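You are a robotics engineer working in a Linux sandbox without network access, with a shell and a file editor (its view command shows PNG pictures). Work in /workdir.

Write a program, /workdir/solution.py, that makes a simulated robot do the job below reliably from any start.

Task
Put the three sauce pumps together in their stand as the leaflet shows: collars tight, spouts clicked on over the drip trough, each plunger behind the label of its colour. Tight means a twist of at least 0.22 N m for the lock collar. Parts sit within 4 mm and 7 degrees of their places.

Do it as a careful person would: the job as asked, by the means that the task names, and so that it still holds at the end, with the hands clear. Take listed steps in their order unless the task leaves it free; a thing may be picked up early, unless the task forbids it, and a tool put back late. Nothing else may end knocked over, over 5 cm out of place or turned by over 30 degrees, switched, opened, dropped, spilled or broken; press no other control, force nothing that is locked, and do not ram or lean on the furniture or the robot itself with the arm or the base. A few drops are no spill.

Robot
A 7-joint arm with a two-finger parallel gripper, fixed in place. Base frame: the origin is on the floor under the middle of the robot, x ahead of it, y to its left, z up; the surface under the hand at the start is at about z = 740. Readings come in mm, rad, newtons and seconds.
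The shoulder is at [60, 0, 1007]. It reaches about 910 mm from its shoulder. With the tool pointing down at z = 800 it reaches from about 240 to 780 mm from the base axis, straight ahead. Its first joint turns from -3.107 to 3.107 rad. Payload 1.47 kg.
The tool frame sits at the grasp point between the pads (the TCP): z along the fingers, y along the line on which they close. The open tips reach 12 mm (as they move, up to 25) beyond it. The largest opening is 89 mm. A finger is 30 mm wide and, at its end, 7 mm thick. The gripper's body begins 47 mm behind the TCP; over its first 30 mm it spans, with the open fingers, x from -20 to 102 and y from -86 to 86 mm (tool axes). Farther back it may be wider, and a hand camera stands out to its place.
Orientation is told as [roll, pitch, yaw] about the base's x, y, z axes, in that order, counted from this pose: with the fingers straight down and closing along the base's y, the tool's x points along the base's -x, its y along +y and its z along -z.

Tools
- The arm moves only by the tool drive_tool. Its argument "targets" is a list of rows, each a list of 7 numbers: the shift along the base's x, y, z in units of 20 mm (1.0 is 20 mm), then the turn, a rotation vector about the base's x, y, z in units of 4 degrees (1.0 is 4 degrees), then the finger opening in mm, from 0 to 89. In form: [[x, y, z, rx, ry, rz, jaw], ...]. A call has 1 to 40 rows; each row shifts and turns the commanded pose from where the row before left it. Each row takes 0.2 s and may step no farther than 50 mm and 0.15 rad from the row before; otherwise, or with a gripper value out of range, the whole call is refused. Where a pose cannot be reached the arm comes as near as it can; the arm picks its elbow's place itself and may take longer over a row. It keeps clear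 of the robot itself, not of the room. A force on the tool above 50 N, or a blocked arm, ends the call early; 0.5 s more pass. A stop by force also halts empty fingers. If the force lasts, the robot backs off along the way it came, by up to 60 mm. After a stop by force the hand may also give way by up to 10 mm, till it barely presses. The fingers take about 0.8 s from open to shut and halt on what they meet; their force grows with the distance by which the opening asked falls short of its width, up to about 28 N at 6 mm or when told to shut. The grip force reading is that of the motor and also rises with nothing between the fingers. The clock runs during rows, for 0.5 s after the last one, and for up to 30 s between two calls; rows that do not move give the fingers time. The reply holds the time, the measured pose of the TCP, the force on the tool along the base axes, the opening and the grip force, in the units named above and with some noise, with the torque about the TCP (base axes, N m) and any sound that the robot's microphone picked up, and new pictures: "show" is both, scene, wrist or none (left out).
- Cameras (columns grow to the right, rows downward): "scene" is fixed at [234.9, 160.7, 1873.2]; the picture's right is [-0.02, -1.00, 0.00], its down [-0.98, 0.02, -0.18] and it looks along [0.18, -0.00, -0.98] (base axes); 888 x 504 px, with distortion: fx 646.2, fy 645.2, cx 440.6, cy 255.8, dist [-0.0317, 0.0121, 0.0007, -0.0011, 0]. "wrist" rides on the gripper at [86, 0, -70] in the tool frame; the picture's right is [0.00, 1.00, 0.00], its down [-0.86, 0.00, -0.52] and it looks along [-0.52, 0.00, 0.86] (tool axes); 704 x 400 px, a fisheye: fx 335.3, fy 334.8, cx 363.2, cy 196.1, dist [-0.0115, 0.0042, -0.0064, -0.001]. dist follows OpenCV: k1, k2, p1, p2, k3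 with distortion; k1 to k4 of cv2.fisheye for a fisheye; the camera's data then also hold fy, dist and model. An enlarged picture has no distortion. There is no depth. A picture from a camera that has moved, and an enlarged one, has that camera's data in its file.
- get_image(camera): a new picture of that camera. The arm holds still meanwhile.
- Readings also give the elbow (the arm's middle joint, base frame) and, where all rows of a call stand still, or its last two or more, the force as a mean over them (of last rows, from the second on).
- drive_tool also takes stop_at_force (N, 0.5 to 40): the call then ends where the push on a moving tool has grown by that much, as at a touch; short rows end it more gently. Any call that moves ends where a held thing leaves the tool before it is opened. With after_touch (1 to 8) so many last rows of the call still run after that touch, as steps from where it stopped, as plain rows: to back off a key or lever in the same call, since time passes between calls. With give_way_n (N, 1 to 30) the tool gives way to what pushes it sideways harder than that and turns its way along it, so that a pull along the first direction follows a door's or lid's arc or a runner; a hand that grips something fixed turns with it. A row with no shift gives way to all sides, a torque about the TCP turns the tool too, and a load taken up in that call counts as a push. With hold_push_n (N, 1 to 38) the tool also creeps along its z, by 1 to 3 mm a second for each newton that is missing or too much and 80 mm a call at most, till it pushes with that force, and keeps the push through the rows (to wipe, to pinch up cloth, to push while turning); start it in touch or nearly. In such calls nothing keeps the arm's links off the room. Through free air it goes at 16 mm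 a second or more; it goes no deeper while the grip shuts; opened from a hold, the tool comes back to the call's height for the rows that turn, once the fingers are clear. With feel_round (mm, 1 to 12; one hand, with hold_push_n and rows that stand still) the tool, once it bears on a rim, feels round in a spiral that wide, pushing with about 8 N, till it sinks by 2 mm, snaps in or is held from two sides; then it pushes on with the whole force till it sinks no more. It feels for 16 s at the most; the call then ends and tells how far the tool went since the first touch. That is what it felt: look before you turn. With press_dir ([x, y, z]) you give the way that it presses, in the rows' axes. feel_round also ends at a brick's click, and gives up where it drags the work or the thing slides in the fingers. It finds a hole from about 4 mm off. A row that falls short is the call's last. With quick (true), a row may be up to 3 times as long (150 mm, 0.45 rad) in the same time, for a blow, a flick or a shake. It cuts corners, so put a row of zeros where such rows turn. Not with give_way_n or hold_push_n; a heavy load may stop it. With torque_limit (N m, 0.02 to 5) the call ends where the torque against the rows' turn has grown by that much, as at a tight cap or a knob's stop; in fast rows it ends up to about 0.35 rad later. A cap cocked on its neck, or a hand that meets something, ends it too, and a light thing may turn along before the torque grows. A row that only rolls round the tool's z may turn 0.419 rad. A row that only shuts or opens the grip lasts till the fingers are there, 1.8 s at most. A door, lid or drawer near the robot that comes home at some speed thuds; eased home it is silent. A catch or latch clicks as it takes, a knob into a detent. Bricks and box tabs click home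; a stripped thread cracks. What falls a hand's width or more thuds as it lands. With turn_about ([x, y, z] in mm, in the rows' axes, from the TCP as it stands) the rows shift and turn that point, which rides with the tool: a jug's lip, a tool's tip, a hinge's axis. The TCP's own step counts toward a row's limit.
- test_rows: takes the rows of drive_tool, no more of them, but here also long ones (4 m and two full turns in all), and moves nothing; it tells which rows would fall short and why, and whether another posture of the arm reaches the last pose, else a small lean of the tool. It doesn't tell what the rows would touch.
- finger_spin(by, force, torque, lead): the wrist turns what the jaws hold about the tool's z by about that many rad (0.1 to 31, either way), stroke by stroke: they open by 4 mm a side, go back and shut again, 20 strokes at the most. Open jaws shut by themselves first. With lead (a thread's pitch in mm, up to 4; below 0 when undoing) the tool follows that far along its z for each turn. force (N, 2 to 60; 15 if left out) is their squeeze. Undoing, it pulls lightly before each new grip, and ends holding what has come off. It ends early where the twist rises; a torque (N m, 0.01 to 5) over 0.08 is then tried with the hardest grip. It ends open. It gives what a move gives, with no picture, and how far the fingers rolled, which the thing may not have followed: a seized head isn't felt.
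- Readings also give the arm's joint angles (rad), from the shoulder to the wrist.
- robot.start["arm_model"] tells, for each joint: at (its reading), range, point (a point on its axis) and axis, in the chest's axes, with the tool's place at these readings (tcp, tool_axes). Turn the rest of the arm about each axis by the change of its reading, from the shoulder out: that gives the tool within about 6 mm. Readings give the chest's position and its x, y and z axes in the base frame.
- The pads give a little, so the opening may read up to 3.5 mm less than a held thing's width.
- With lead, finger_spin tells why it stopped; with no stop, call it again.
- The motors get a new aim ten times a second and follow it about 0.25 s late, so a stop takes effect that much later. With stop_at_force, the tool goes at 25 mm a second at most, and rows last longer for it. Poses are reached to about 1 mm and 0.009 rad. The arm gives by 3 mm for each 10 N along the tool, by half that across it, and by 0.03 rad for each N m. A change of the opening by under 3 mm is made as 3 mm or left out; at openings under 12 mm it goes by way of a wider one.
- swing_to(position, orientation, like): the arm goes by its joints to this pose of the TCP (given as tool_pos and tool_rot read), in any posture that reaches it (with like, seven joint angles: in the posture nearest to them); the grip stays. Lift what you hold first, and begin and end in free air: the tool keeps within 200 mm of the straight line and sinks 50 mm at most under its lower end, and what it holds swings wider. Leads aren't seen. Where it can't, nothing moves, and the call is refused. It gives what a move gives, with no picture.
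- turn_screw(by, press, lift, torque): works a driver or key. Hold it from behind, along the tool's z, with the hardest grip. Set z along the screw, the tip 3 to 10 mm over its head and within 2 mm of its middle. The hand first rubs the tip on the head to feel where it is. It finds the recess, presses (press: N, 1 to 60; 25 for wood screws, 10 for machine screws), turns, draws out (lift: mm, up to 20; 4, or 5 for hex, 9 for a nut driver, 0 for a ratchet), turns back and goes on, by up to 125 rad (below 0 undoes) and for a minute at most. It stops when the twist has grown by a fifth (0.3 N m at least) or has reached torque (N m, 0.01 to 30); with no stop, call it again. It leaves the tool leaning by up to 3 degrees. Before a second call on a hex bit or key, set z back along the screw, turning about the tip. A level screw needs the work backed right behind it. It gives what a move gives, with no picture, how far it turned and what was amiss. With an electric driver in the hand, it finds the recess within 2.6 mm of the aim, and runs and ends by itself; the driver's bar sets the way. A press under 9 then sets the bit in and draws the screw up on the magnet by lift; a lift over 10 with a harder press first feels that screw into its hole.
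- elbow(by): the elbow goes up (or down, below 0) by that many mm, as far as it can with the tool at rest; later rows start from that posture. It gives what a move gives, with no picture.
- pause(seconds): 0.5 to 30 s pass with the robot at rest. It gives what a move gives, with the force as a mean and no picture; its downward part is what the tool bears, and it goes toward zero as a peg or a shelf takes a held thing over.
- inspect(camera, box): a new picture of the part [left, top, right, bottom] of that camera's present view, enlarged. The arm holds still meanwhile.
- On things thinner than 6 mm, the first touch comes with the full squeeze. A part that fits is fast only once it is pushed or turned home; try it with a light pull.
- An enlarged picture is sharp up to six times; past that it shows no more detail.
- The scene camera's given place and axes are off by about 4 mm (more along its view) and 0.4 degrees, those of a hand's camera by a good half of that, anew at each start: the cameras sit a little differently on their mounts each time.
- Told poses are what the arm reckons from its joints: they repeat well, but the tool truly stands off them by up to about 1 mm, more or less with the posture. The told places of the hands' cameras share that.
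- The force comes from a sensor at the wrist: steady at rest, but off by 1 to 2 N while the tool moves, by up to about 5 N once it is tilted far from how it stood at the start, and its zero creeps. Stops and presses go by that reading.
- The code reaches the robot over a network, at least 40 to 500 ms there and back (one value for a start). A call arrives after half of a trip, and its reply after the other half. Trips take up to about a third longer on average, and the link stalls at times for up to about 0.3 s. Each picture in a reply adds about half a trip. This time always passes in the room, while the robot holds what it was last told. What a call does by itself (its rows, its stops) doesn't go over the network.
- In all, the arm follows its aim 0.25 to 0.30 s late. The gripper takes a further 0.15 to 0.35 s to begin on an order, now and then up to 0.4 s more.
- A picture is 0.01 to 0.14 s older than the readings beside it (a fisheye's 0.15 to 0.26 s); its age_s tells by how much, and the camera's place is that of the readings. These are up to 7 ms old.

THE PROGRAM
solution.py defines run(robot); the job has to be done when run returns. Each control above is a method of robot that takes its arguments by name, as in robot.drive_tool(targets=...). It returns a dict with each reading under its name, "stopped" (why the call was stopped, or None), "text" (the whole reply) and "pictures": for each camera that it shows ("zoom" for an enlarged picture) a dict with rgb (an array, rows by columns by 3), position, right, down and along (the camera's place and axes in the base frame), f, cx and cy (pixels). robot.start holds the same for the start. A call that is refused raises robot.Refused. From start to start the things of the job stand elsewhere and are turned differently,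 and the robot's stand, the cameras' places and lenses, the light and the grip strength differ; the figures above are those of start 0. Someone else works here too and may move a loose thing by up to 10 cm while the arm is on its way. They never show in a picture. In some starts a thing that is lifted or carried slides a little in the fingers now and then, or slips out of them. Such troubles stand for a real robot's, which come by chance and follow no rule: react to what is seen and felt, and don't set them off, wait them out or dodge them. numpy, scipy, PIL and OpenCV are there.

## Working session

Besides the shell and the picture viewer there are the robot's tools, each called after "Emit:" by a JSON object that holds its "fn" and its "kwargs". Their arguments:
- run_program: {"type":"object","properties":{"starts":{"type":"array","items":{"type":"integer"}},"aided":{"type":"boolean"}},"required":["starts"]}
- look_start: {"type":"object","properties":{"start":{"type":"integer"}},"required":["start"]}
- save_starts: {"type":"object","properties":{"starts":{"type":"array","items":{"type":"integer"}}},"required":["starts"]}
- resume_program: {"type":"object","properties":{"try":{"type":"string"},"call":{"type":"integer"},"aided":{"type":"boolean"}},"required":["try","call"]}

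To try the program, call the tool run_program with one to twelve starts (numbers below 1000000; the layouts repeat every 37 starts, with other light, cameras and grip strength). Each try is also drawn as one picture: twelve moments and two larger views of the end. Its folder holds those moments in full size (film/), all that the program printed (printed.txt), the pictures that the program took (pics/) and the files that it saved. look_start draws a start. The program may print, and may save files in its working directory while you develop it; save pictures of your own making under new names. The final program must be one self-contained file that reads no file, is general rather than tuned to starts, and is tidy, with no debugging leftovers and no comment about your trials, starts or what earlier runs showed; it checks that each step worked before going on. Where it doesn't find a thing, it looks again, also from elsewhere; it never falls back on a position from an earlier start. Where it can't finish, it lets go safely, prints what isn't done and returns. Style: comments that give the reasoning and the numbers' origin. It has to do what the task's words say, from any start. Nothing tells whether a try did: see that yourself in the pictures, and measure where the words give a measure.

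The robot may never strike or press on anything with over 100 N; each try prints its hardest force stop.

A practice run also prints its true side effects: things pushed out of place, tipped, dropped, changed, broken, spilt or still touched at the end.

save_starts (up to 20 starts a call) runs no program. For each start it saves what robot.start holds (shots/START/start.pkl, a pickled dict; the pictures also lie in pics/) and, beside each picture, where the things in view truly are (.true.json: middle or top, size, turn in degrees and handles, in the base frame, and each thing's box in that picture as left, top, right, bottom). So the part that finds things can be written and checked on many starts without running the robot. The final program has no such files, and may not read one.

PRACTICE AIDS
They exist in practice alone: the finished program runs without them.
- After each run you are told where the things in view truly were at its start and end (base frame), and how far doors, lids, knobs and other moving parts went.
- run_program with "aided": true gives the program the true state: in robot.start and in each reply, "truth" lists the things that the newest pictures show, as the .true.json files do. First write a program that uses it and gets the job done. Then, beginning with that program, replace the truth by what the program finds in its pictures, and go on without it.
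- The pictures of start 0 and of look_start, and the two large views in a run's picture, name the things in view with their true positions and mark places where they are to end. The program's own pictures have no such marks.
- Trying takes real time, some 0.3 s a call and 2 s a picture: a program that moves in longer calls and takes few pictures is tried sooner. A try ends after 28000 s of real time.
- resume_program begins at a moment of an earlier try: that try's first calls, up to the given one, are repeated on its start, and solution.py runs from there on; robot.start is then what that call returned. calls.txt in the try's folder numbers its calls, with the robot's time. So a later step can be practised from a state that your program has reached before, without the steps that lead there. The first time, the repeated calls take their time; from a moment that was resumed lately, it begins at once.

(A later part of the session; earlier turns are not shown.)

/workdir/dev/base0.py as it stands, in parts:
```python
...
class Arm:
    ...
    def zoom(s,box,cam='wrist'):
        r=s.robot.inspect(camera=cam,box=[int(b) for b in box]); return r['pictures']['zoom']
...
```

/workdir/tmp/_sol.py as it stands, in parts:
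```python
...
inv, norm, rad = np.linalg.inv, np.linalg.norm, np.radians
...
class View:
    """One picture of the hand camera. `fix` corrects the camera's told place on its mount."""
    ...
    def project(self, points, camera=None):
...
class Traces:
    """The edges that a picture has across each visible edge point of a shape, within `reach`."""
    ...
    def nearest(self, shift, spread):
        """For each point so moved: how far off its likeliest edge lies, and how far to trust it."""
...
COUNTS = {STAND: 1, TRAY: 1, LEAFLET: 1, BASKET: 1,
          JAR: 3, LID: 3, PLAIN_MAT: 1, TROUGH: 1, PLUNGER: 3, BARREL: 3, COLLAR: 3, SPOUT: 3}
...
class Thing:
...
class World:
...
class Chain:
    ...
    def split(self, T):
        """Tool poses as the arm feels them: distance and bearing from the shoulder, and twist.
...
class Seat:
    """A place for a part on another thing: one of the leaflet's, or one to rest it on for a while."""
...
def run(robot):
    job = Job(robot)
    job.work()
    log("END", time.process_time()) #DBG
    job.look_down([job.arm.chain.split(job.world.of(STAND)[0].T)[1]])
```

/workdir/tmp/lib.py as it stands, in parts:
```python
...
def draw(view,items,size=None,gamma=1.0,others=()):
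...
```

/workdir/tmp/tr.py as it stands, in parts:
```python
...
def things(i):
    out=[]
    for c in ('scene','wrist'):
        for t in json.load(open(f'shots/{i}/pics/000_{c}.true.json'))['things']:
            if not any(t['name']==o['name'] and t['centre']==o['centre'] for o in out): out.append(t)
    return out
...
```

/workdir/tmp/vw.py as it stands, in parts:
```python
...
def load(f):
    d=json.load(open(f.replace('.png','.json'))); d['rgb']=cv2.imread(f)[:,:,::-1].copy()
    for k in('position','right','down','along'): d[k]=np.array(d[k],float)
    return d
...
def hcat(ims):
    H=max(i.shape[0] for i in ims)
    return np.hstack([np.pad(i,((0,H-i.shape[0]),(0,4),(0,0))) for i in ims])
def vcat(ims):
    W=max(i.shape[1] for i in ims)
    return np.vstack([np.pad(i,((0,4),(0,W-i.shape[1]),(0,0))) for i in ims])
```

```bash
cd /workdir; for s in 59 41 40; do echo == $s; cat runs/013_start$s/log.txt | grep -v " near \|gripped\|plan \|  arm.*force on" | cut -c1-150 | grep -v "refined.* 0\.[6-9]" | grep -v "sits.* 0\.[6-9]" | grep -v "lowered -\?[01]\." | grep -v "base .* 0\.[6-9]" | grep -v "load .* 0\.[6-9][0-9]* 0\.[6-9]" | uniq -f3 ; done
```

```text
== 59
[15 p4] found stand [332.6, 362.9, 761.7] 1.0 0.45
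[15 p4] found leaflet [507.5, 569.4, 875.6] 1.0 0.75
[33 p7] stand [331.8, 361.8, 742.6] 37.34 0.81 fix [1.4, 3.0, 5.1] ['brown', 'yellow', 'brown']
[33 p7] found tray [538.0, 140.6, 772.0] 1.0 0.54
[33 p7] found basket [908.5, 89.9, 785.1] 1.0 0.76
[33 p7] found jar [205.4, 549.2, 799.8] 1.0 0.63
[33 p7] found jar [141.4, 610.5, 800.0] 1.0 0.61
[33 p7] found jar [134.2, 758.7, 798.5] 1.0 0.6
[33 p7] found lid [102.1, 440.9, 758.7] 1.0 0.74
[33 p7] found lid [-25.6, 563.2, 758.7] 1.0 0.72
[33 p7] found lid [36.6, 502.1, 757.9] 1.0 0.58
[33 p7] found mat [89.3, 555.3, 744.6] 1.0 0.59
[33 p7] found drip trough [606.8, 70.3, 754.1] 1.0 0.77
[33 p7] found red plunger [514.8, 259.4, 790.5] 1.0 0.9
[33 p7] found yellow plunger [559.5, 216.1, 790.9] 1.0 0.85
[33 p7] found brown plunger [602.5, 172.7, 790.5] 1.0 0.65
[33 p7] found barrel [597.5, 254.6, 809.2] 1.0 0.79
[33 p7] found barrel [742.1, 167.7, 808.1] 1.0 0.76
[33 p7] found barrel [705.4, 254.8, 808.0] 1.0 0.71
[33 p7] found collar [429.4, 87.9, 751.9] 1.0 0.94
[33 p7] found collar [386.1, 131.4, 752.1] 1.0 0.93
[33 p7] found collar [466.5, 22.3, 751.9] 1.0 0.92
[33 p7] found spout [540.0, 109.3, 773.2] 1.0 0.75
[33 p7] found spout [452.2, 196.3, 773.5] 1.0 0.73
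[33 p7] found spout [496.0, 153.9, 773.5] 1.0 0.71
[82 p10] firmer [0.3, 0.9, 6.1] [1.0, 0.4, -0.2]
[83 p10] lowered 2.37 [0.5, -0.1, 2.4] [1.3, -0.2, 0.5]
[94 p13] refined jar 0.59 [205.9, 548.0, 804.0] [0.7, -0.4, -0.1] 0.2
[108 p14] load jar 0.58 0.58 [0.5, -1.0, -0.5] [-0.3, 0.0, -0.2]
[108 p14] base stand 0.38 [-2.9, 3.4, 0.2] 1.39
[116 p14] lowered 2.33 [0.9, -0.6, 2.3] [1.7, -1.1, -0.4]
[126 p17] refined jar 0.59 [142.1, 609.2, 804.2] [0.9, 0.1, -0.3] 0.06
[140 p18] base stand None [0.0, 0.0, 0.0] 0.0
[148 p18] lowered 2.71 [0.2, -0.8, 2.7] [0.9, -1.2, -0.2]
[174 p22] base stand None [0.0, 0.0, 0.0] 0.0
[182 p22] lowered 3.06 [0.1, 0.4, 3.1] [0.5, 0.0, 0.0]
[210 p26] load lid 0.55 0.61 [0.1, -1.3, 2.2] [0.1, 2.4, -0.0]
[210 p26] base jar None [0.0, 0.0, 0.0] 0.0
[217 p26] lowered 2.13 [-0.0, -0.4, 2.1] [0.7, -0.5, 0.1]
[239 p29]   arm [-25.7, 562.1, 825.6] 49.7 [0.5, 0.0, -0.3] stopped in row 2: the held thing left the tool; the commanded pose is  []
[239 p29] TROUBLE the lid slipped out of the fingers
[245 p31] sits? lid 0.05 [0.3, 1.5, -1.3] 1.02 -9.49
[245 p31] sits? lid 0.05 [4.4, -4.2, 0.5] 5.44 -0.17
[245 p31] found lid [-28.0, 563.0, 759.1] 1.0 0.66
[267 p34] base jar None [0.0, 0.0, 0.0] 0.0
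[274 p34] lowered 2.5 [0.5, -0.0, 2.5] [0.7, -0.4, -0.3]
[297 p38] base jar None [0.0, 0.0, 0.0] 0.0
[304 p38] firmer [0.5, 0.6, 9.0] [0.7, -0.2, 0.2]
[305 p38] lowered 8.96 [-0.1, 1.1, 9.0] [0.7, -0.6, 0.7]
[306 p38] TROUBLE the lid stuck 9 mm above its seat
[308 p39] base jar None [0.0, 0.0, 0.0] 0.0
[316 p39] lowered 2.62 [0.6, 0.3, 2.6] [0.6, -0.7, 0.2]
[541 p56]   arm [317.9, 465.7, 900.9] 66.2 [0.6, -0.4, -0.5] the twist at the wrist rose to the torque asked for []
[541 p56] spun 12.67 [-1.1, -0.3, -3.5] the twist at the wrist rose to the torque asked for
[544 p57] collar 0.87 [0.2, -2.9, 1.2] 0.7
[647 p61]   arm [374.0, 392.2, 900.2] 66.2 [0.4, -0.4, -0.7] the twist at the wrist rose to the torque asked for []
[647 p61] spun 12.5 [0.5, -2.2, -4.7] the twist at the wrist rose to the torque asked for
[650 p62] collar 0.85 [0.1, -2.6, 0.8] 0.74
[753 p66]   arm [428.2, 320.2, 901.7] 67.7 [0.8, -0.5, -0.6] the twist at the wrist rose to the torque asked for []
[753 p66] spun 12.93 [0.8, -2.0, -3.6] the twist at the wrist rose to the torque asked for
[756 p67] collar 0.87 [0.7, -0.1, 2.2] 1.45
[776 p70] load spout 0.51 0.9 [-1.8, -0.7, 7.6] [0.1, 29.4, -0.2]
[783 p70] firmer [0.5, 0.6, 4.6] [0.6, -1.1, 1.4]
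[784 p70] lowered 4.47 [0.5, 0.7, 4.5] [0.8, -0.6, 1.6]
[786 p70] TROUBLE the spout stuck 4 mm above its seat
[794 p71] lowered 3.46 [0.6, 0.4, 3.5] [0.9, -0.6, 1.7]
[798 p71] click True [273.8, 426.2, 911.0]
[836 p75] click True [318.5, 346.9, 901.3]
[869 p79] click True [372.3, 275.0, 901.2]
[902 p83] lowered 2.48 [-0.0, 0.3, 2.5] [0.8, -0.4, -0.3]
[905 p84] NOT SEATED?
[935 p87] lowered 3.31 [0.8, 0.9, 3.3] [0.8, -0.6, -0.8]
[938 p88] NOT SEATED?
[938 p88] TROUBLE there is no way to take hold of a red plunger and put it in
[1018 p106] END 103.25
== 41
[27 p7] found stand [454.3, 401.6, 759.0] 1.0 0.41
[27 p7] found leaflet [705.4, 525.7, 874.7] 1.0 0.74
[52 p10] stand [452.1, 399.8, 739.8] -43.65 0.79 fix [-0.4, 2.8, -0.4] ['brown', 'yellow', 'brown']
[52 p10] found tray [643.5, 172.0, 770.7] 1.0 0.62
[52 p10] found jar [375.5, 603.2, 799.1] 1.0 0.67
[52 p10] found jar [191.1, 744.8, 798.9] 1.0 0.62
[52 p10] found jar [260.4, 664.8, 798.9] 1.0 0.59
[52 p10] found lid [216.9, 494.9, 759.3] 1.0 0.74
[52 p10] found lid [92.8, 619.0, 758.8] 1.0 0.7
[52 p10] found lid [154.6, 557.2, 758.6] 1.0 0.68
[52 p10] found mat [208.1, 607.7, 744.6] 1.0 0.74
[52 p10] found drip trough [714.3, 102.3, 753.8] 1.0 0.61
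[52 p10] found red plunger [623.3, 292.1, 790.3] 1.0 0.88
[52 p10] found yellow plunger [668.1, 248.7, 790.0] 1.0 0.87
[52 p10] found brown plunger [710.6, 204.4, 790.1] 1.0 0.73
[52 p10] found barrel [825.8, 132.2, 808.0] 1.0 0.82
[52 p10] found barrel [661.1, 329.9, 808.6] 1.0 0.79
[52 p10] found barrel [775.8, 268.7, 807.8] 1.0 0.76
[52 p10] found collar [537.2, 120.0, 751.8] 1.0 0.97
[52 p10] found collar [493.0, 164.0, 751.9] 1.0 0.96
[52 p10] found collar [581.6, 76.7, 751.7] 1.0 0.8
[52 p10] found spout [559.0, 228.8, 773.5] 1.0 0.77
[52 p10] found spout [646.1, 142.0, 773.5] 1.0 0.75
[52 p10] found spout [603.6, 184.0, 773.6] 1.0 0.72
[124 p16] refined jar 0.59 [261.3, 664.1, 803.0] [0.3, 0.3, -0.0] 0.25
[140 p17] load jar 0.57 0.57 [1.8, 0.9, 1.1] [-0.8, -0.5, -0.0]
[140 p17] base stand None [0.0, 0.0, 0.0] 0.0
[173 p21] load jar 0.57 0.57 [1.6, 0.5, 1.5] [-0.3, -0.3, -0.2]
[173 p21] base stand None [0.0, 0.0, 0.0] 0.0
[240 p29] load lid 0.57 0.59 [2.3, 0.5, 0.3] [-0.3, -1.0, 0.1]
[240 p29] base jar None [0.0, 0.0, 0.0] 0.0
[538 p54]   arm [551.1, 430.3, 899.0] 66.4 [-0.1, 0.2, 0.4] the twist at the wrist rose to the torque asked for []
[538 p54] spun 12.44 [-1.4, -0.8, -4.5] the twist at the wrist rose to the torque asked for
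[541 p55] collar 0.84 [-2.0, -1.2, -1.1] 1.58
[646 p59]   arm [489.7, 365.0, 899.4] 66.4 [-0.2, 0.6, 0.3] the twist at the wrist rose to the torque asked for []
[646 p59] spun 12.67 [0.4, -0.2, -3.8] the twist at the wrist rose to the torque asked for
[649 p60] collar 0.83 [-0.3, -0.4, 0.1] 1.02
[753 p64]   arm [429.1, 299.4, 897.8] 66.4 [-0.3, 0.2, 0.0] the twist at the wrist rose to the torque asked for []
[753 p64] spun 12.67 [1.3, -0.5, -5.5] the twist at the wrist rose to the torque asked for
[756 p65] collar 0.87 [0.4, 0.0, 0.6] 1.24
[790 p68] click True [499.1, 481.4, 900.6]
[829 p72] click True [437.0, 414.8, 899.3]
[867 p76] click True [374.8, 349.2, 900.4]
[942 p85] TROUBLE there is no way to take hold of a red plunger and put it in
[950 p87] found basket [829.9, -77.8, 784.0] 1.0 0.55
[950 p87] TROUBLE there is no way to take hold of a red plunger and put it in
[1033 p109] END 118.11
== 40
[0 p0]   route faults 2 32
[15 p4] found stand [335.6, 370.3, 760.6] 1.0 0.38
[15 p4] found leaflet [518.2, 558.5, 876.3] 1.0 0.78
[33 p7] stand [336.3, 367.4, 741.6] 45.97 0.73 fix [2.1, 0.8, 2.4] ['brown', 'yellow', 'brown']
[33 p7] found tray [538.1, 139.4, 771.4] 1.0 0.5
[33 p7] found basket [908.1, 90.0, 785.3] 1.0 0.87
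[33 p7] found jar [228.5, 578.3, 799.0] 1.0 0.56
[33 p7] found jar [166.2, 643.9, 799.2] 1.0 0.51
[33 p7] found lid [112.2, 427.4, 758.6] 1.0 0.77
[33 p7] found lid [-2.4, 602.5, 758.2] 1.0 0.52
[33 p7] found lid [58.2, 538.7, 758.2] 1.0 0.51
[33 p7] found drip trough [606.6, 71.9, 753.7] 1.0 0.72
[33 p7] found yellow plunger [560.0, 215.4, 791.1] 1.0 0.79
[33 p7] found brown plunger [603.1, 172.4, 790.0] 1.0 0.55
[33 p7] found barrel [641.2, 209.5, 808.8] 1.0 0.75
[33 p7] found barrel [581.0, 290.3, 808.8] 1.0 0.68
[33 p7] found barrel [731.8, 234.3, 808.0] 1.0 0.62
[33 p7] found collar [474.0, 42.6, 752.0] 1.0 0.87
[33 p7] found collar [429.6, 86.7, 752.0] 1.0 0.86
[33 p7] found collar [386.6, 129.9, 752.2] 1.0 0.83
[33 p7] found spout [451.9, 196.2, 773.5] 1.0 0.73
[33 p7] found spout [107.7, 681.4, 773.5] 1.0 0.7
[33 p7] found spout [496.6, 152.2, 773.6] 1.0 0.69
[33 p7] found jar [721.6, -12.7, 804.1] 0.01 0.43
[33 p7] found red plunger [430.9, 237.8, 756.2] 0.2 0.43
[98 p12] refined jar 0.4 [226.4, 578.3, 795.2] [-2.2, -0.4, -0.7] 0.07
[100 p13] refined jar 0.38 [226.0, 578.6, 795.4] [-0.3, 0.3, 0.2] 0.19
[114 p14] load jar 0.39 0.39 [0.3, 0.5, -2.0] [0.6, 0.5, 0.1]
[114 p14] base stand 0.58 [-0.9, -0.3, 1.2] -0.38
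[119 p14] lowered -5.14 [0.5, 0.1, -5.1] [-0.4, -0.4, 0.0]
[127 p16] refined jar 0.37 [166.9, 642.0, 795.2] [-0.1, -1.4, -0.7] 0.15
[142 p18] load jar 0.4 0.51 [1.7, -1.0, -8.1] [-0.7, -0.5, -0.6]
[142 p18] base stand None [0.0, 0.0, 0.0] 0.0
[151 p19] TROUBLE there is no way to take hold of a jar and put it in
[156 p21] gone lid [-2.6, 601.1, 754.0] 0.31
[156 p21] gone spout [107.1, 682.4, 772.3] 0.33
[156 p21] found lid [-2.1, 601.6, 757.7] 1.0 0.58
[156 p21] found mat [117.3, 588.2, 745.4] 1.0 0.69
[156 p21] found spout [542.1, 107.1, 773.5] 1.0 0.78
[156 p21] TROUBLE there is no way to take hold of a jar and put it in
[212 p43] END 48.73
```

```bash
cd /workdir; cat tmp/lib.py; cat tmp/p2.py; cat tmp/p3.py; cat tmp/tr.py; ls shots | wc -l; ls shots/0 shots/0/pics; ls runs/013_start83 runs/013_start83/film
```

```text
import sys,glob,json,os,pickle,importlib.util
sys.path.insert(0,'/workdir/tmp')
import numpy as np, cv2
np.set_printoptions(precision=2,suppress=True,linewidth=200)
_src=''.join(open(f).read() for f in sorted(glob.glob('/workdir/src/*.py')))
open('/workdir/tmp/_sol.py','w').write(_src)
import _sol as S
from _sol import *
import vw
from vw import hcat,vcat,load
def draw(view,items,size=None,gamma=1.0,others=()):
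    im=np.ascontiguousarray((255*(view.rgb[:,:,::-1]/255)**gamma).astype(np.uint8))
    k=1 if size is None else size/im.shape[1]
    if size: im=cv2.resize(im,None,fx=k,fy=k,interpolation=cv2.INTER_CUBIC if k>1 else cv2.INTER_AREA)
    for shape,T in items:
        t=Traces(view,view.camera,shape,T,1.5,others)
        if not t.count: continue
        g,tr=t.nearest(np.zeros(t.count),0.6)
        for q,w in zip(t.pixels,tr):
            cv2.circle(im,tuple(int(round(((c+.5)*k-.5)*16)) for c in q),16,(0,255,0) if w>.4 else (0,0,255),-1,cv2.LINE_AA,4)
    return im
def rect(views,T,u,v,ur,vr,s,tick=10,gamma=1,o=(0,0,0)):
    """mean rectified picture in the frame T"""
    ims=[];us=np.arange(ur[0],ur[1],1/s); vs=np.arange(vr[1],vr[0],-1/s)
    P=apply(T,np.array(o,float)+us[None,:,None]*np.array(u,float)+vs[:,None,None]*np.array(v,float))
    acc=0;n=1e-6
    for w in views:
        q=w.project(P); m=w.within(q)[...,None]; acc=acc+m*w.sample(w.rgb,q); n=n+m
    im=np.ascontiguousarray((255*np.clip(acc/n/255,0,1)**gamma).astype(np.uint8)[:,:,::-1])
    ov=im.copy()
    tu=range(int(np.ceil(ur[0]/tick))*tick,int(ur[1])+1,tick); tv=range(int(np.ceil(vr[0]/tick))*tick,int(vr[1])+1,tick)
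    for t in tu: x=int(round((t-ur[0])*s)); cv2.line(ov,(x,0),(x,im.shape[0]),(0,255,255),1)
    for t in tv: y=int(round((vr[1]-t)*s)); cv2.line(ov,(0,y),(im.shape[1],y),(0,255,255),1)
    im=cv2.addWeighted(im,.7,ov,.3,0)
    for t in tu: cv2.putText(im,str(t),(int((t-ur[0])*s)+1,12),0,.38,(0,0,255),1)
    for t in tv: cv2.putText(im,str(t),(0,int((vr[1]-t)*s)-2),0,.38,(0,0,255),1)
    return im
def section(views,T,a,b,zs,out=(0,0,0),width=6,mn=.25):
    """edges crossing the line a-b (xy): for each, position along the line and height where the views agree"""
    a,b=np.array([*a,0.]),np.array([*b,0.]); L=norm(b-a); u=(b-a)/L; n=np.cross(Z,u)
    s=np.arange(0,L,.1); zs=np.arange(*zs,.25); acc=0;cnt=1e-6
    for w in views:
        P=a+s[None,:,None]*u+zs[:,None,None]*Z
        qs=[w.project(apply(T,P+k*n)) for k in np.linspace(-width/2,width/2,7)]
        pr=np.mean([w.sample(np.log(w.rgb+25),q) for q in qs],0); sc=w.focal[0]/norm(apply(T,a)-w.eye)
        g=norm(np.gradient(cv2.GaussianBlur(pr,(0,0),1.5,sigmaY=.01),axis=1),axis=-1)*10/sc; m=w.within(qs[3])
        acc=acc+m*g/(g+.06); cnt=cnt+m
    E=acc/cnt
    from scipy.ndimage import maximum_filter
    pk=(E==maximum_filter(E,(17,9)))&(E>mn)
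    ax=np.argmax(np.abs(u))
    return sorted((round(float(a[ax]+s[j]*u[ax]),1),float(zs[i]),round(float(E[i,j]),2)) for i,j in zip(*np.nonzero(pk)))
def views_of(run,sel=None,jaw=89):
    fs=sorted(glob.glob(f'/workdir/runs/{run}/pics/*zoom.png'))
    if sel is not None: fs=fs[sel] if isinstance(sel,slice) else [f for f in fs if int(os.path.basename(f).split('_')[0]) in sel]
    out=[]
    for f in fs:
        v=View(load(f),np.eye(4)); v.tool=v.told@inv(CAMERA); v.jaw=jaw; v.hand=[s.at(v.tool) for s in hand_solids(jaw)]; out.append(v)
    return out
from lib import *
import time
SH={s.name:s for s in COUNTS}
def setup(run,st,things=None):
    d=pickle.load(open(f'shots/{st%37}/start.pkl','rb'))
    class R: start=d
    j=Job(R); j.labels=['red','yellow','brown']
    j.world.things=[Thing(SH[n],T,c) for n,T,c in things or pickle.load(open(f'tmp/world_{run}.pkl','rb'))]
    return j
def teleport(j,goal,jaw=None,down=True):
    arm,thing=j.arm,j.world.held
    balls=hand_balls(arm.width)
    if thing: balls=np.vstack([balls,np.insert(apply(inv(j.grip.G),thing.shape.skin),3,0.,axis=1)])
    way=route(arm,goal,balls,j.world.solids(),TABLE+(60 if thing else 150))
    put(j,goal); return way
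def put(j,T):
    j.arm.T=T; j.arm.joints=j.arm.chain.solve([T])[0][0]
def sim(j):
    for _ in range(30):
        seats=j.open_seats()
        if not seats: return True
        t0=time.time()
        try: plan,thing,seat=j.choose([t for t in j.world.loose() if t.shape is seats[0].shape],seats)
        except Trouble as e: print('FAIL',e); return False
        t1=time.time()
        teleport(j,shifted(plan.take@pose(-BACK*Z),HIGH*Z)); put(j,shifted(plan.take,20*Z)); j.arm.width=plan.grip.width
        j.world.held=thing; j.grip=plan.grip
        way=teleport(j,shifted(plan.leave,(seat.depth+22)*Z)); put(j,plan.leave@pose(-BACK*Z))
        j.world.held=None; thing.T=seat.T; thing.seat=seat if seat.final else None
        log('      cpu',t1-t0,time.time()-t1,len(way),'zmax',way[:,2,3].max())
if __name__=='__main__':
    S.LOG['on']=2
    for st in sys.argv[1:]:
        print('=====',st); sim(setup(f'012_start{st}',int(st)))
from p2 import *
def top(j,extra=(),c=None,span=900,s=1.0):
    W=j.world; c=W.of(STAND)[0].middle if c is None else c
    n=int(span*s); im=np.full((n,n,3),255,np.uint8)
    px=lambda P:np.column_stack([(c[1]-P[:,1])*s+n/2,(c[0]-P[:,0])*s+n/2]).astype(np.int32)
    for sol in sorted(W.solids(),key=lambda x:x.skin()[:,2].max()):
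        P=sol.skin(); h=int(np.clip((P[:,2].max()-740)*1.3,0,220))
        hull=cv2.convexHull(px(P)); cv2.fillPoly(im,[hull],(230-h,230-h//2,230-h)); cv2.polylines(im,[hull],True,(0,0,0))
    for B in extra:
        for b,q in zip(B,px(B)): cv2.circle(im,tuple(map(int,q)),int(b[3]*s),(0,0,255))
    for r in (300,500,700): cv2.circle(im,tuple(map(int,px(j.arm.chain.shoulder[None])[0])),int(r*s),(255,0,0))
    return im
def why(j,thing,T,most=12):
    st=j.stances(thing,T); names={}
    out=[]
    for k,g in enumerate(st.grips):
        ok=np.isfinite(st.costs[k])
        if not ok.any(): continue
        best=(-99,)
        for tool in st.tools[k,ok]:
            ways=np.array([tool@pose(-d*Z) for d in (0,20,50)]); B=carried(ways,hand_balls(g.jaw(3.5))); B2=carried(np.array([shifted(tool,d*Z) for d in (0,12,25,50,80)]),hand_balls(g.width)); B=np.vstack([B,B2]); B[:,FINGER_BALLS:,3]+=3.5
            worst=min(((s.distance(B[...,:3])-B[...,3]).min(),n,int((s.distance(B[...,:3])-B[...,3]).min(0).argmin())) for n,s in [(t.name,s) for t in j.world.things if t is not thing for s in t.solids]+[('table',TABLE_TOP)])
            best=max(best,worst+(round(angle(tool[:3,2],-Z)),round(j.arm.chain.split(tool)[2])))
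        out.append((round(best[0],1),*best[1:],'k',k,'w',g.width,'th',round(angle(-Z,g.G[:3,2]))))
    print(thing.name,len(out),'reachable of',len(st.grips))
    for o in sorted(out,reverse=True)[:most]: print('   ',*o)
if __name__=='__main__':
    S.LOG['on']=False; ims=[]
    for st in sys.argv[1:]:
        j=setup(f'012_start{st}',int(st)); sim(j); seats=j.open_seats()
        for t in j.world.loose():
            if t.shape is seats[0].shape:
                print(st,t.middle,j.arm.chain.split(t.T)[0],t.T[:3,2]); why(j,t,t.T,6); why(j,t,seats[0].T,6)
        ims.append(top(j,span=1000,s=.65))
    cv2.imwrite('tmp/m1.png',hcat(ims))
import json,pickle,numpy as np
def things(i):
    out=[]
    for c in ('scene','wrist'):
        for t in json.load(open(f'shots/{i}/pics/000_{c}.true.json'))['things']:
            if not any(t['name']==o['name'] and t['centre']==o['centre'] for o in out): out.append(t)
    return out
if __name__=='__main__':
  for i in range(37):
    T=things(i); d=pickle.load(open(f'shots/{i}/start.pkl','rb'))
    s=d['pictures']['scene']; w=d['pictures']['wrist']
    tr=[t for t in T if t['name']=='drip trough']
    st=[t for t in T if t['name']=='sauce stand']
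    print(i,'tool',d['tool_pos'],'chest',d['chest position'][2],'cam',s['position'],round(s['f']),s['rgb'].shape[:2],s['model'],'w',round(w['f']),w['rgb'].shape[:2],w['model'][:4],'tr',tr and (tr[0]['centre'],tr[0]['yaw']),'st',st and (st[0]['centre'],st[0]['yaw']))
37
shots/0:
pics
start.pkl

shots/0/pics:
000_scene.json
000_scene.png
000_scene.true.json
000_wrist.json
000_wrist.png
000_wrist.true.json
runs/013_start83:
calls.txt
film
film.png
log.txt
looks.pkl
pics
printed.txt
solution.py

runs/013_start83/film:
00_0s.png
01_24s.png
02_86s.png
03_124s.png
04_159s.png
05_202s.png
06_252s.png
07_315s.png
08_392s.png
09_560s.png
10_769s.png
11_911s.png
```

```bash
cd /workdir; cat > tmp/z1.py <<'E'
from tr import *
for i in range(37):
    T=things(i); d=pickle.load(open(f'shots/{i}/start.pkl','rb'))
    print(i,d['chest position'],np.round(d['chest axes'][2],4),[ (t['name'][:6],t['centre'][2]) for t in T if t['name'] in('drip trough','sauce stand')])
E
python3 tmp/z1.py; python3 -c "
import json
for t in json.load(open('/workdir/shots/22/pics/000_scene.true.json'))['things']: print(t)
" | cut -c1-250; grep -h "stand \[" runs/013*/log.txt | grep fix; for s in 37 83 56 59 41; do grep lowered runs/013_start$s/log.txt | awk '{printf "%s ",$4}'; echo; done
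```

```text
0 [-0.0, 0.2, 1007.1] [0. 0. 1.] [('sauce ', 759.0), ('drip t', 758.0)]
1 [-0.0, -0.1, 1007.0] [0. 0. 1.] [('sauce ', 759.0), ('drip t', 758.0)]
2 [0.3, 0.0, 1007.1] [0. 0. 1.] [('sauce ', 759.0), ('drip t', 758.0)]
3 [0.1, -0.0, 1007.0] [0. 0. 1.] [('sauce ', 759.0), ('drip t', 758.0)]
4 [-0.1, -0.0, 1007.0] [0. 0. 1.] [('sauce ', 759.0), ('drip t', 758.0)]
5 [-0.1, 0.0, 1007.0] [0. 0. 1.] [('sauce ', 759.0), ('drip t', 758.0)]
6 [0.0, 0.1, 1007.1] [0. 0. 1.] [('sauce ', 759.0), ('drip t', 758.0)]
7 [-0.1, 0.0, 1007.1] [0. 0. 1.] [('sauce ', 759.0), ('drip t', 758.0)]
8 [0.2, 0.2, 1007.1] [0. 0. 1.] [('sauce ', 759.0), ('drip t', 758.0)]
9 [-0.1, 0.0, 1007.0] [0. 0. 1.] [('sauce ', 759.0), ('drip t', 758.0)]
10 [-0.1, -0.1, 1006.9] [0. 0. 1.] [('sauce ', 759.0), ('drip t', 758.0)]
11 [0.0, 0.1, 1007.0] [0. 0. 1.] [('sauce ', 759.0), ('drip t', 758.0)]
12 [0.0, 0.0, 1007.1] [0. 0. 1.] [('sauce ', 759.0), ('drip t', 758.0)]
13 [0.0, 0.0, 1007.0] [0. 0. 1.] [('sauce ', 759.0), ('drip t', 758.0)]
14 [0.0, -0.0, 1006.9] [0. 0. 1.] [('sauce ', 759.0), ('drip t', 758.0)]
15 [-0.2, 0.1, 1006.9] [0. 0. 1.] [('sauce ', 759.0), ('drip t', 758.0)]
16 [-0.0, 0.2, 1006.8] [0. 0. 1.] [('sauce ', 759.0), ('drip t', 758.0)]
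17 [-0.0, -0.1, 1007.1] [0. 0. 1.] [('sauce ', 759.0), ('drip t', 758.0)]
18 [-0.1, 0.0, 1007.0] [0. 0. 1.] [('sauce ', 759.0), ('drip t', 758.0)]
19 [-0.1, -0.0, 1007.0] [0. 0. 1.] [('sauce ', 759.0), ('drip t', 758.0)]
20 [-0.0, 0.0, 1007.1] [0. 0. 1.] [('sauce ', 759.0), ('drip t', 758.0)]
21 [0.2, 0.1, 1007.1] [0. 0. 1.] [('sauce ', 759.0), ('drip t', 758.0)]
22 [0.0, 0.2, 1007.2] [0. 0. 1.] [('sauce ', 759.0), ('drip t', 758.0)]
23 [0.0, -0.0, 1006.8] [0. 0. 1.] [('sauce ', 759.0), ('drip t', 758.0)]
24 [0.0, 0.1, 1007.1] [0. 0. 1.] [('sauce ', 759.0), ('drip t', 758.0)]
25 [0.1, 0.0, 1006.9] [0. 0. 1.] [('sauce ', 759.0), ('drip t', 758.0)]
26 [-0.0, 0.1, 1007.0] [0. 0. 1.] [('sauce ', 759.0), ('drip t', 758.0)]
27 [0.0, 0.1, 1006.9] [0. 0. 1.] [('sauce ', 759.0), ('drip t', 758.0)]
28 [-0.0, -0.1, 1006.9] [0. 0. 1.] [('sauce ', 759.0), ('drip t', 758.0)]
29 [0.2, -0.0, 1007.1] [0. 0. 1.] [('sauce ', 759.0), ('drip t', 758.0)]
30 [0.2, -0.2, 1007.0] [0. 0. 1.] [('sauce ', 759.0), ('drip t', 758.0)]
31 [0.1, -0.0, 1007.1] [0. 0. 1.] [('sauce ', 759.0), ('drip t', 758.0)]
32 [-0.0, -0.2, 1007.0] [0. 0. 1.] [('sauce ', 759.0), ('drip t', 758.0)]
33 [0.0, 0.0, 1006.9] [0. 0. 1.] [('sauce ', 759.0), ('drip t', 758.0)]
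34 [-0.0, 0.1, 1007.1] [0. 0. 1.] [('sauce ', 759.0), ('drip t', 758.0)]
35 [-0.1, 0.1, 1006.9] [0. 0. 1.] [('sauce ', 759.0), ('drip t', 758.0)]
36 [0.1, 0.1, 1007.0] [0. 0. 1.] [('sauce ', 759.0), ('drip t', 758.0)]
{'name': 'sauce stand', 'centre': [333.0, 359.0, 759.0], 'size': [280.0, 226.0, 38.0], 'yaw': -53.0, 'tilt': 0, 'foot_top_z': [740.0, 778.0], 'box': [387, 173, 521, 257]}
{'name': 'sauce jar', 'centre': [135.0, 751.0, 801.0], 'size': [56.0, 120.0, 110.0], 'yaw': 85.0, 'tilt': 6, 'foot_top_z': [740.0, 862.0], 'box': [246, 238, 304, 303]}
{'name': 'sauce jar', 'centre': [145.0, 609.0, 803.0], 'size': [56.0, 120.0, 110.0], 'yaw': -44.0, 'tilt': 0, 'foot_top_z': [748.0, 858.0], 'box': [307, 248, 361, 310]}
{'name': 'sauce jar', 'centre': [208.0, 548.0, 803.0], 'size': [56.0, 120.0, 110.0], 'yaw': -44.0, 'tilt': 0, 'foot_top_z': [748.0, 858.0], 'box': [341, 228, 391, 291]}
{'name': 'pump lid', 'centre': [41.0, 501.0, 761.0], 'size': [60.0, 124.0, 27.0], 'yaw': -44.0, 'tilt': 0, 'foot_top_z': [748.0, 775.0], 'box': [347, 308, 394, 365]}
{'name': 'pump lid', 'centre': [-23.0, 562.0, 761.0], 'size': [60.0, 124.0, 27.0], 'yaw': -44.0, 'tilt': 0, 'foot_top_z': [748.0, 775.0], 'box': [315, 329, 363, 386]}
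{'name': 'pump barrel', 'centre': [707.0, 253.0, 804.0], 'size': [32.0, 32.0, 129.0], 'yaw': 36.0, 'tilt': 0, 'foot_top_z': [740.0, 869.0], 'box': [520, 85, 537, 119]}
{'name': 'red plunger', 'centre': [517.0, 258.0, 794.0], 'size': [34.0, 33.0, 93.0], 'yaw': -45.0, 'tilt': 0, 'foot_top_z': [748.0, 841.0], 'box': [507, 156, 521, 175]}
{'name': 'pump barrel', 'centre': [599.0, 253.0, 812.0], 'size': [32.0, 32.0, 129.0], 'yaw': -45.0, 'tilt': 0, 'foot_top_z': [748.0, 877.0], 'box': [514, 121, 531, 147]}
{'name': 'yellow plunger', 'centre': [561.0, 214.0, 794.0], 'size': [34.0, 33.0, 93.0], 'yaw': -45.0, 'tilt': 0, 'foot_top_z': [748.0, 841.0], 'box': [528, 144, 542, 164]}
{'name': 'pump lid', 'centre': [104.0, 440.0, 761.0], 'size': [60.0, 124.0, 27.0], 'yaw': -44.0, 'tilt': 0, 'foot_top_z': [748.0, 775.0], 'box': [379, 295, 426, 338]}
{'name': 'pump barrel', 'centre': [744.0, 167.0, 804.0], 'size': [32.0, 32.0, 129.0], 'yaw': -125.0, 'tilt': 0, 'foot_top_z': [740.0, 869.0], 'box': [554, 79, 574, 114]}
{'name': 'brown plunger', 'centre': [605.0, 171.0, 794.0], 'size': [34.0, 33.0, 93.0], 'yaw': -45.0, 'tilt': 0, 'foot_top_z': [748.0, 841.0], 'box': [547, 132, 562, 152]}
{'name': 'drip trough', 'centre': [610.0, 69.0, 758.0], 'size': [250.0, 40.0, 20.0], 'yaw': 45.0, 'tilt': 0, 'foot_top_z': [748.0, 768.0], 'box': [552, 119, 623, 201]}
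{'name': 'lock collar', 'centre': [389.0, 130.0, 756.0], 'size': [46.0, 46.0, 16.0], 'yaw': -45.0, 'tilt': 0, 'foot_top_z': [748.0, 764.0], 'box': [541, 223, 560, 239]}
{'name': 'pump spout', 'centre': [454.0, 195.0, 776.0], 'size': [20.0, 89.0, 59.0], 'yaw': -45.0, 'tilt': 3, 'foot_top_z': [744.0, 808.0], 'box': [515, 185, 543, 214]}
[62 p10] stand [494.8, 139.0, 740.9] 4.53 0.75 fix [-0.2, 0.9, 3.3] ['brown', 'yellow', 'brown']
[33 p7] stand [336.3, 367.4, 741.6] 45.97 0.73 fix [2.1, 0.8, 2.4] ['brown', 'yellow', 'brown']
[52 p10] stand [452.1, 399.8, 739.8] -43.65 0.79 fix [-0.4, 2.8, -0.4] ['brown', 'yellow', 'brown']
[38 p7] stand [341.5, 355.0, 740.2] 43.78 0.77 fix [2.5, -0.8, 0.8] ['brown', 'yellow', 'brown']
[33 p7] stand [331.8, 361.8, 742.6] 37.34 0.81 fix [1.4, 3.0, 5.1] ['brown', 'yellow', 'brown']
[46 p10] stand [440.4, -26.8, 741.2] -0.11 0.76 fix [-1.6, 0.8, 2.4] ['brown', 'yellow', 'brown']
2.6 -0.1 1.14 0.13 0.44 0.98 
0.33 0.64 1.34 1.77 0.59 1.17 0.58 1.65 1.73 1.46 0.33 0.54 0.04 
0.0 -0.54 0.64 0.79 -0.48 -0.13 0.18 4.03 4.85 3.28 -0.91 -0.49 -0.14 -1.06 10.58 11.07 11.46 11.28 10.98 11.5 11.56 11.59 7.53 5.1 
2.37 2.33 2.71 3.06 2.13 2.5 8.96 2.62 0.93 1.46 1.46 0.64 0.26 0.89 4.47 3.46 -0.1 -0.02 2.48 3.31 
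0.26 -1.27 -0.84 0.54 -0.66 -0.86 -0.96 0.08 -0.33 -0.47 -0.69 0.48 0.04 0.15 -0.88 -0.23 0.92 0.96 
```

View /workdir/runs/013_start83/film.png

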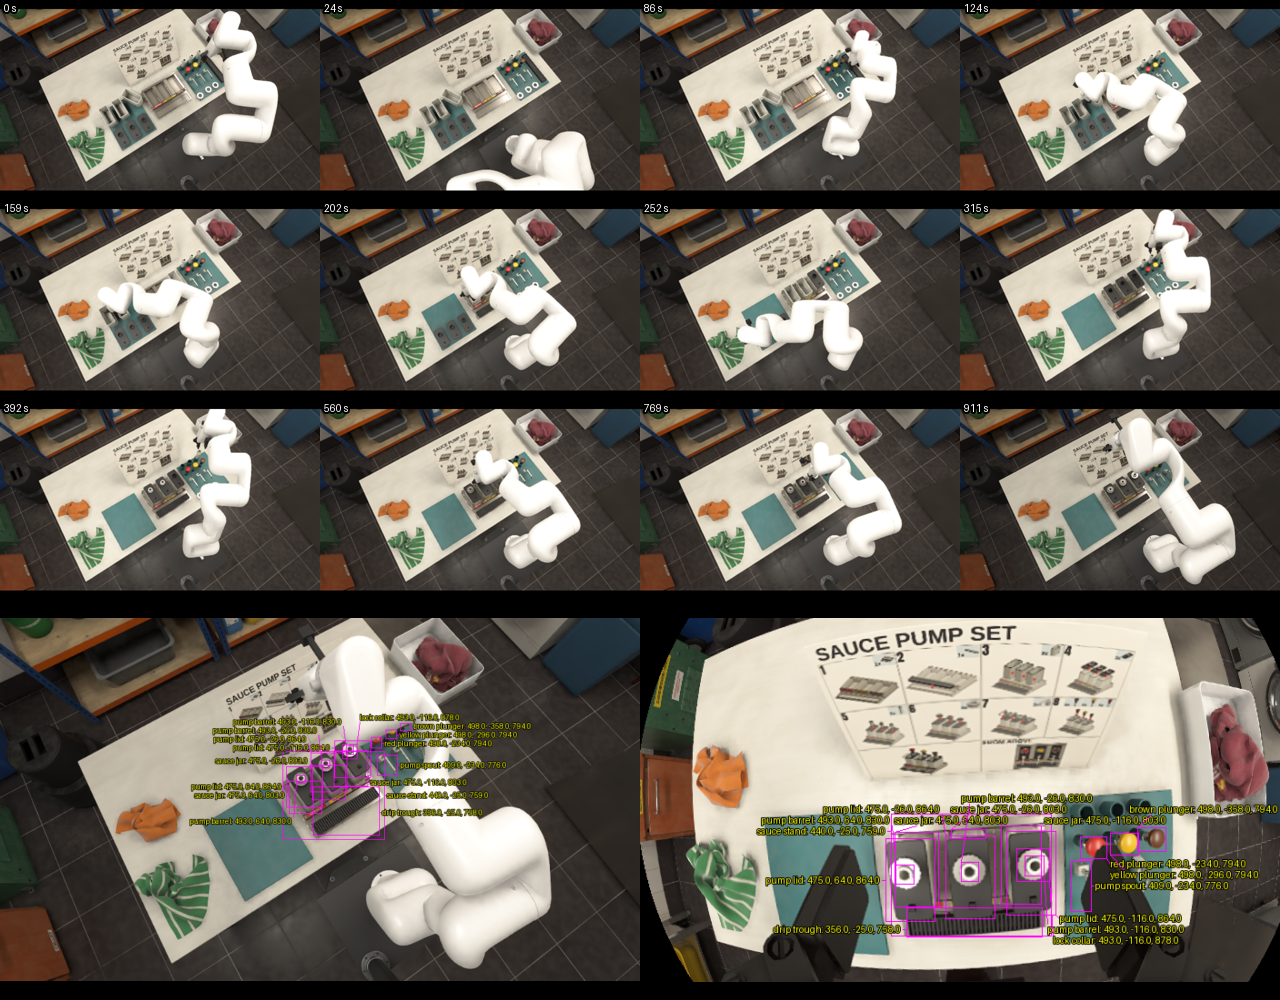

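```bash
cd /workdir; free -m | head -2; cat >> tmp/lib.py <<'E'
SH={s.name:s for s in COUNTS}
class Run:
    def __init__(s,run):
        s.run=run; s.looks=pickle.load(open(f'/workdir/runs/{run}/looks.pkl','rb')); s.files=sorted(glob.glob(f'/workdir/runs/{run}/pics/*zoom.png'),key=lambda f:int(os.path.basename(f).split('_')[0]))
    def view(s,n,fix=None):
        k=s.looks[n-1]; v=View(load(s.files[n-1]),k['fix'] if fix is None else fix,k['tool'],k['jaw']); return v
    def world(s,n):
        k=s.looks[n-1]; w=World.__new__(World); w.white=k['white']; w.table=k['table']; w.things=[]; w.held=None; w.refuted=[]
        for name,T,c,seated,held in k['things']:
            t=Thing(SH[name],T,c); w.things.append(t)
            if seated: t.seat=Seat(t.shape,w.things[0],inv(w.things[0].T)@T,0)
            if held: w.held=t
        return w
    def show(s,n,size=640,model=False,gamma=1.0):
        v=s.view(n); w=s.world(n); im=draw(v,[(t.shape,t.T) for t in w.things] if model else [],size,gamma)
        cv2.putText(im,f'{s.run[-3:]} p{n}',(4,16),0,.55,(0,255,255),2); return im
E
cat > tmp/a1.py <<'E'
from lib import *
a=Run('013_start37'); b=Run('013_start83'); print(len(a.files),len(a.looks),a.view(44).rgb.shape)
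cv2.imwrite('tmp/m1.png',vcat([hcat([a.show(44),a.show(45)]),hcat([b.show(72),b.show(73,model=True)])]))
E
python3 tmp/a1.py; grep "refined lid\|refined.*plunger\|sits.*plunger\|load.*plunger\|base barrel\|sits.*spout" runs/013_start56/log.txt runs/013_start59/log.txt runs/013_start41/log.txt | cut -c9-130
```

```text
               total        used        free      shared  buff/cache   available
Mem:            3984         294        3764          13          99        3690
66 66 (704, 704, 3)
_start56/log.txt:[204 p24] refined lid 0.8 [111.2, 441.8, 760.9] [-0.3, -0.2, -1.1] 0.14
_start56/log.txt:[206 p25] refined lid 0.8 [111.1, 441.6, 760.8] [-0.1, -0.2, -0.2] 0.04
_start56/log.txt:[236 p28] refined lid 0.81 [47.6, 503.5, 761.1] [-0.7, 0.7, -1.0] 0.18
_start56/log.txt:[239 p29] refined lid 0.81 [47.7, 503.1, 760.9] [0.0, -0.4, -0.2] 0.11
_start56/log.txt:[271 p32] refined lid 0.37 [9.2, 592.0, 761.2] [1.6, 1.8, -0.5] 0.03
_start56/log.txt:[273 p33] refined lid 0.36 [9.1, 592.2, 760.7] [-0.1, 0.2, -0.5] 0.05
_start59/log.txt:[194 p24] refined lid 0.82 [102.5, 440.3, 762.3] [0.4, -1.0, -0.1] 0.05
_start59/log.txt:[195 p25] refined lid 0.79 [102.5, 439.9, 762.1] [0.0, -0.5, -0.2] 0.07
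_start59/log.txt:[226 p28] refined lid 0.83 [-25.8, 563.0, 762.4] [-1.5, 0.2, -0.2] 0.16
_start59/log.txt:[228 p29] refined lid 0.81 [-25.1, 562.7, 762.8] [0.7, -0.3, 0.4] 0.23
_start59/log.txt:[251 p32] refined lid 0.83 [-26.5, 562.3, 762.3] [1.1, -0.3, -0.7] 0.23
_start59/log.txt:[253 p33] refined lid 0.83 [-26.7, 562.0, 762.4] [-0.2, -0.2, 0.1] 0.19
_start59/log.txt:[282 p36] refined lid 0.82 [38.1, 501.8, 762.5] [0.6, -0.4, -0.0] 0.06
_start59/log.txt:[284 p37] refined lid 0.81 [38.7, 501.7, 762.8] [0.6, -0.1, 0.3] 0.14
_start59/log.txt:[802 p72] sits? spout 0.94 [1.0, 0.8, -0.9] 0.19 -0.07
_start59/log.txt:[839 p76] sits? spout 0.84 [1.1, 0.3, -1.9] 1.03 0.15
_start59/log.txt:[872 p80] sits? spout 0.85 [-0.1, 0.2, -1.5] 0.78 -0.28
_start59/log.txt:[878 p81] refined brown plunger 0.69 [600.4, 172.1, 795.7] [-2.4, -0.2, 1.6] 0.23
_start59/log.txt:[880 p82] refined brown plunger 0.8 [601.4, 172.6, 796.5] [1.0, 0.6, 0.8] 0.2
_start59/log.txt:[896 p83] load brown plunger 0.89 0.89 [0.9, -0.8, -0.0] [-1.0, -0.5, -0.0]
_start59/log.txt:[896 p83] base barrel 0.98 [0.3, 0.8, 0.2] -0.0
_start59/log.txt:[905 p84] sits? brown plunger 0.73 [-0.1, 1.0, 4.0] 0.13 -0.0
_start59/log.txt:[910 p85] refined yellow plunger 0.9 [556.7, 216.6, 796.1] [-2.1, 0.6, 1.7] 0.21
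_start59/log.txt:[911 p86] refined yellow plunger 0.95 [557.5, 216.6, 796.6] [0.7, 0.1, 0.5] 0.16
_start59/log.txt:[926 p87] load yellow plunger 0.93 0.93 [0.2, -0.6, 0.4] [-1.7, -0.7, -0.0]
_start59/log.txt:[926 p87] base barrel 0.97 [0.2, 0.3, 0.3] -0.0
_start59/log.txt:[938 p88] sits? yellow plunger 0.98 [0.3, 1.8, 4.0] 0.14 -0.0
_start41/log.txt:[224 p27] refined lid 0.82 [217.5, 495.2, 760.6] [0.3, 0.5, -2.0] 0.12
_start41/log.txt:[226 p28] refined lid 0.79 [217.4, 495.5, 760.6] [-0.0, 0.3, -0.1] 0.07
_start41/log.txt:[256 p31] refined lid 0.83 [154.5, 557.4, 760.6] [-0.5, 0.9, -1.9] 0.14
_start41/log.txt:[258 p32] refined lid 0.77 [154.8, 557.8, 760.6] [0.3, 0.4, -0.1] 0.09
_start41/log.txt:[290 p35] refined lid 0.82 [92.7, 620.2, 760.6] [-0.9, 2.2, -2.0] 0.11
_start41/log.txt:[292 p36] refined lid 0.8 [92.6, 620.3, 760.6] [-0.1, 0.1, -0.1] 0.05
_start41/log.txt:[793 p69] sits? spout 0.93 [1.3, -0.1, -2.1] 0.32 -0.09
_start41/log.txt:[833 p73] sits? spout 0.93 [1.1, 0.2, -2.0] 0.39 0.15
_start41/log.txt:[870 p77] sits? spout 0.94 [0.6, 0.2, -1.8] 0.33 0.04
_start41/log.txt:[878 p78] refined brown plunger 0.73 [710.2, 204.4, 794.1] [0.7, 0.6, 0.4] 0.17
_start41/log.txt:[880 p79] refined brown plunger 0.81 [711.0, 205.2, 794.4] [0.8, 0.7, 0.3] 0.2
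_start41/log.txt:[895 p80] load brown plunger 0.94 0.94 [-0.0, 0.7, 0.4] [-0.1, -0.9, 0.0]
_start41/log.txt:[895 p80] base barrel 0.97 [-0.1, 0.2, -0.4] 0.01
_start41/log.txt:[908 p81] sits? brown plunger 0.82 [0.2, 0.3, 1.9] 0.37 -0.0
_start41/log.txt:[912 p82] refined yellow plunger 0.94 [666.9, 248.6, 794.3] [0.9, 0.9, 0.6] 0.18
_start41/log.txt:[914 p83] refined yellow plunger 0.97 [667.4, 249.0, 794.5] [0.4, 0.3, 0.2] 0.18
_start41/log.txt:[929 p84] load yellow plunger 0.9 0.9 [-0.8, -0.4, 0.2] [0.5, -1.0, -0.0]
_start41/log.txt:[929 p84] base barrel 0.97 [-0.0, 0.8, -0.3] 0.0
_start41/log.txt:[942 p85] sits? yellow plunger 0.98 [0.5, 0.2, 2.0] 0.32 -0.0
```

View /workdir/tmp/m1.png

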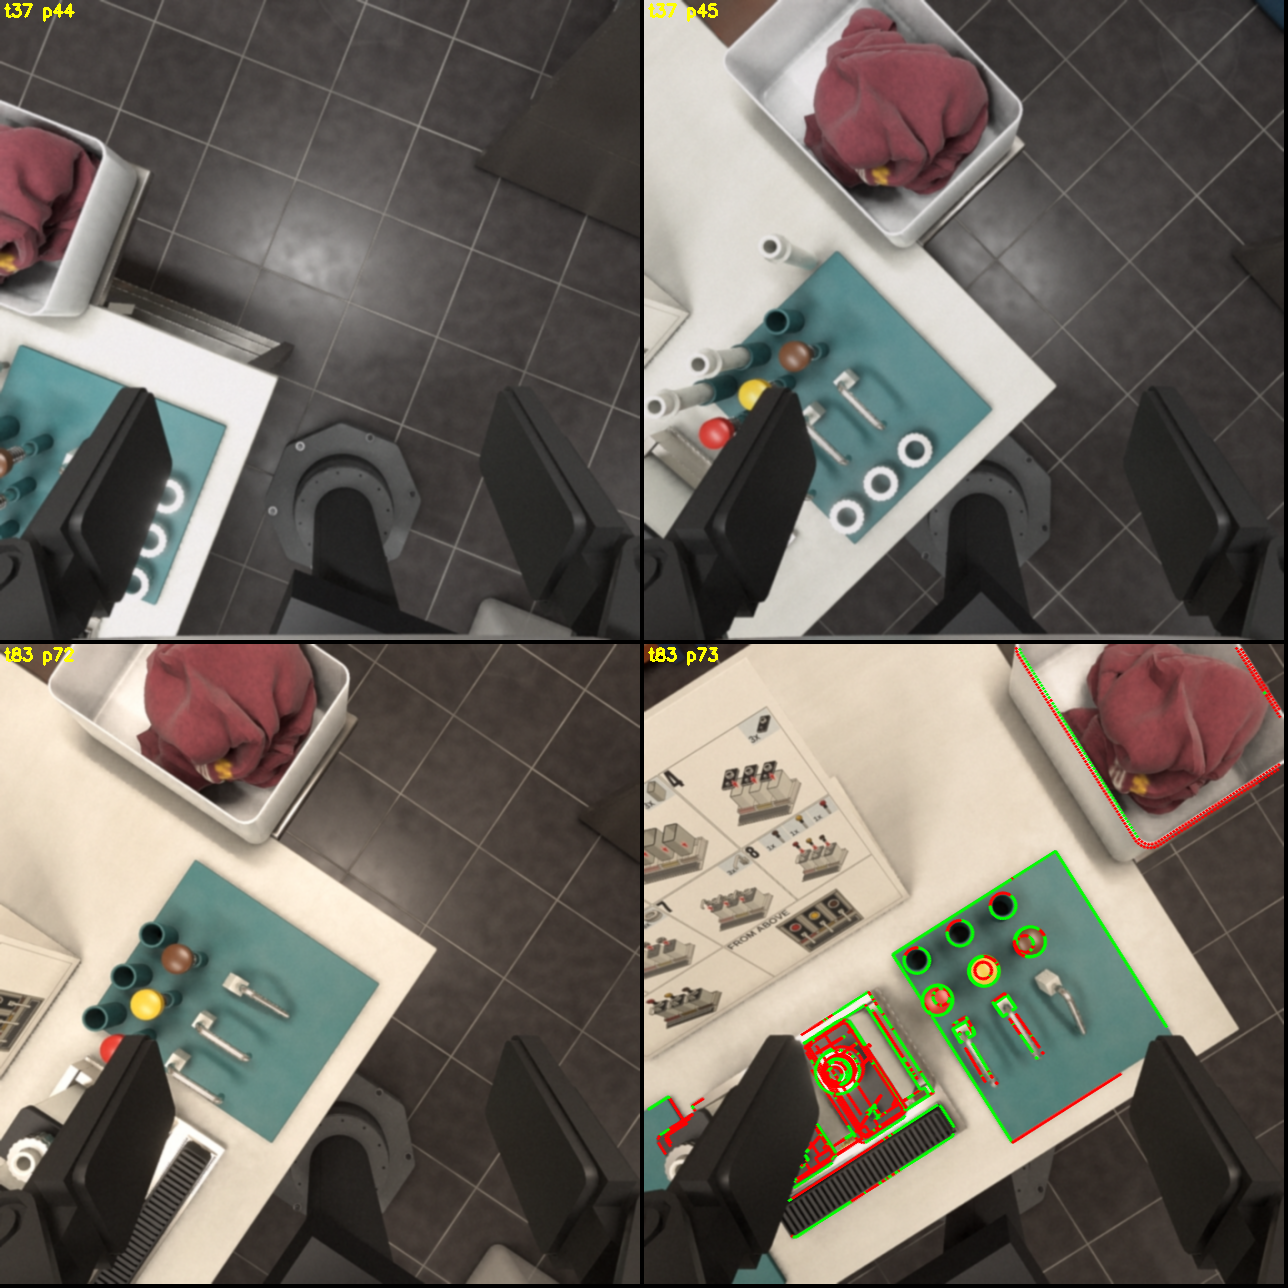

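```bash
cd /workdir; cat >> tmp/lib.py <<'E'
def crop(v,p,half,size=400,items=(),gamma=1.0,others=()):
    q=v.project(np.array([p],float))[0]; r=half*v.focal[0]/norm(np.array(p)-v.eye); k=size/(2*r)
    M=np.array([[k,0,size/2-k*q[0]],[0,k,size/2-k*q[1]]]); im=cv2.warpAffine((255*(v.rgb[:,:,::-1]/255)**gamma).astype(np.uint8),M,(size,size),flags=cv2.INTER_CUBIC)
    for shape,T in items:
        t=Traces(v,v.camera,shape,T,1.5,others)
        if not t.count: continue
        g,tr=t.nearest(np.zeros(t.count),0.6)
        for u,w in zip(t.pixels,tr): cv2.circle(im,tuple(int(round(c*16)) for c in M@[*u,1]),16,(0,255,0) if w>.4 else (0,0,255),-1,cv2.LINE_AA,4)
    return im
E
cat > tmp/a1.py <<'E'
from lib import *
a=Run('013_start37'); b=Run('013_start83')
p=(408,-358,770); q=(430,295,760)
cv2.imwrite('tmp/m1.png',vcat([hcat([crop(b.view(n),p,70,320) for n in (71,72,73,75)]),hcat([crop(b.view(n),(650,30,770),90,320) for n in (72,73,74,75)]),hcat([crop(a.view(n),q,110,320,gamma=.7) for n in (29,30,40,41)])]))
E
python3 tmp/a1.py
```

```text
(no output)
```

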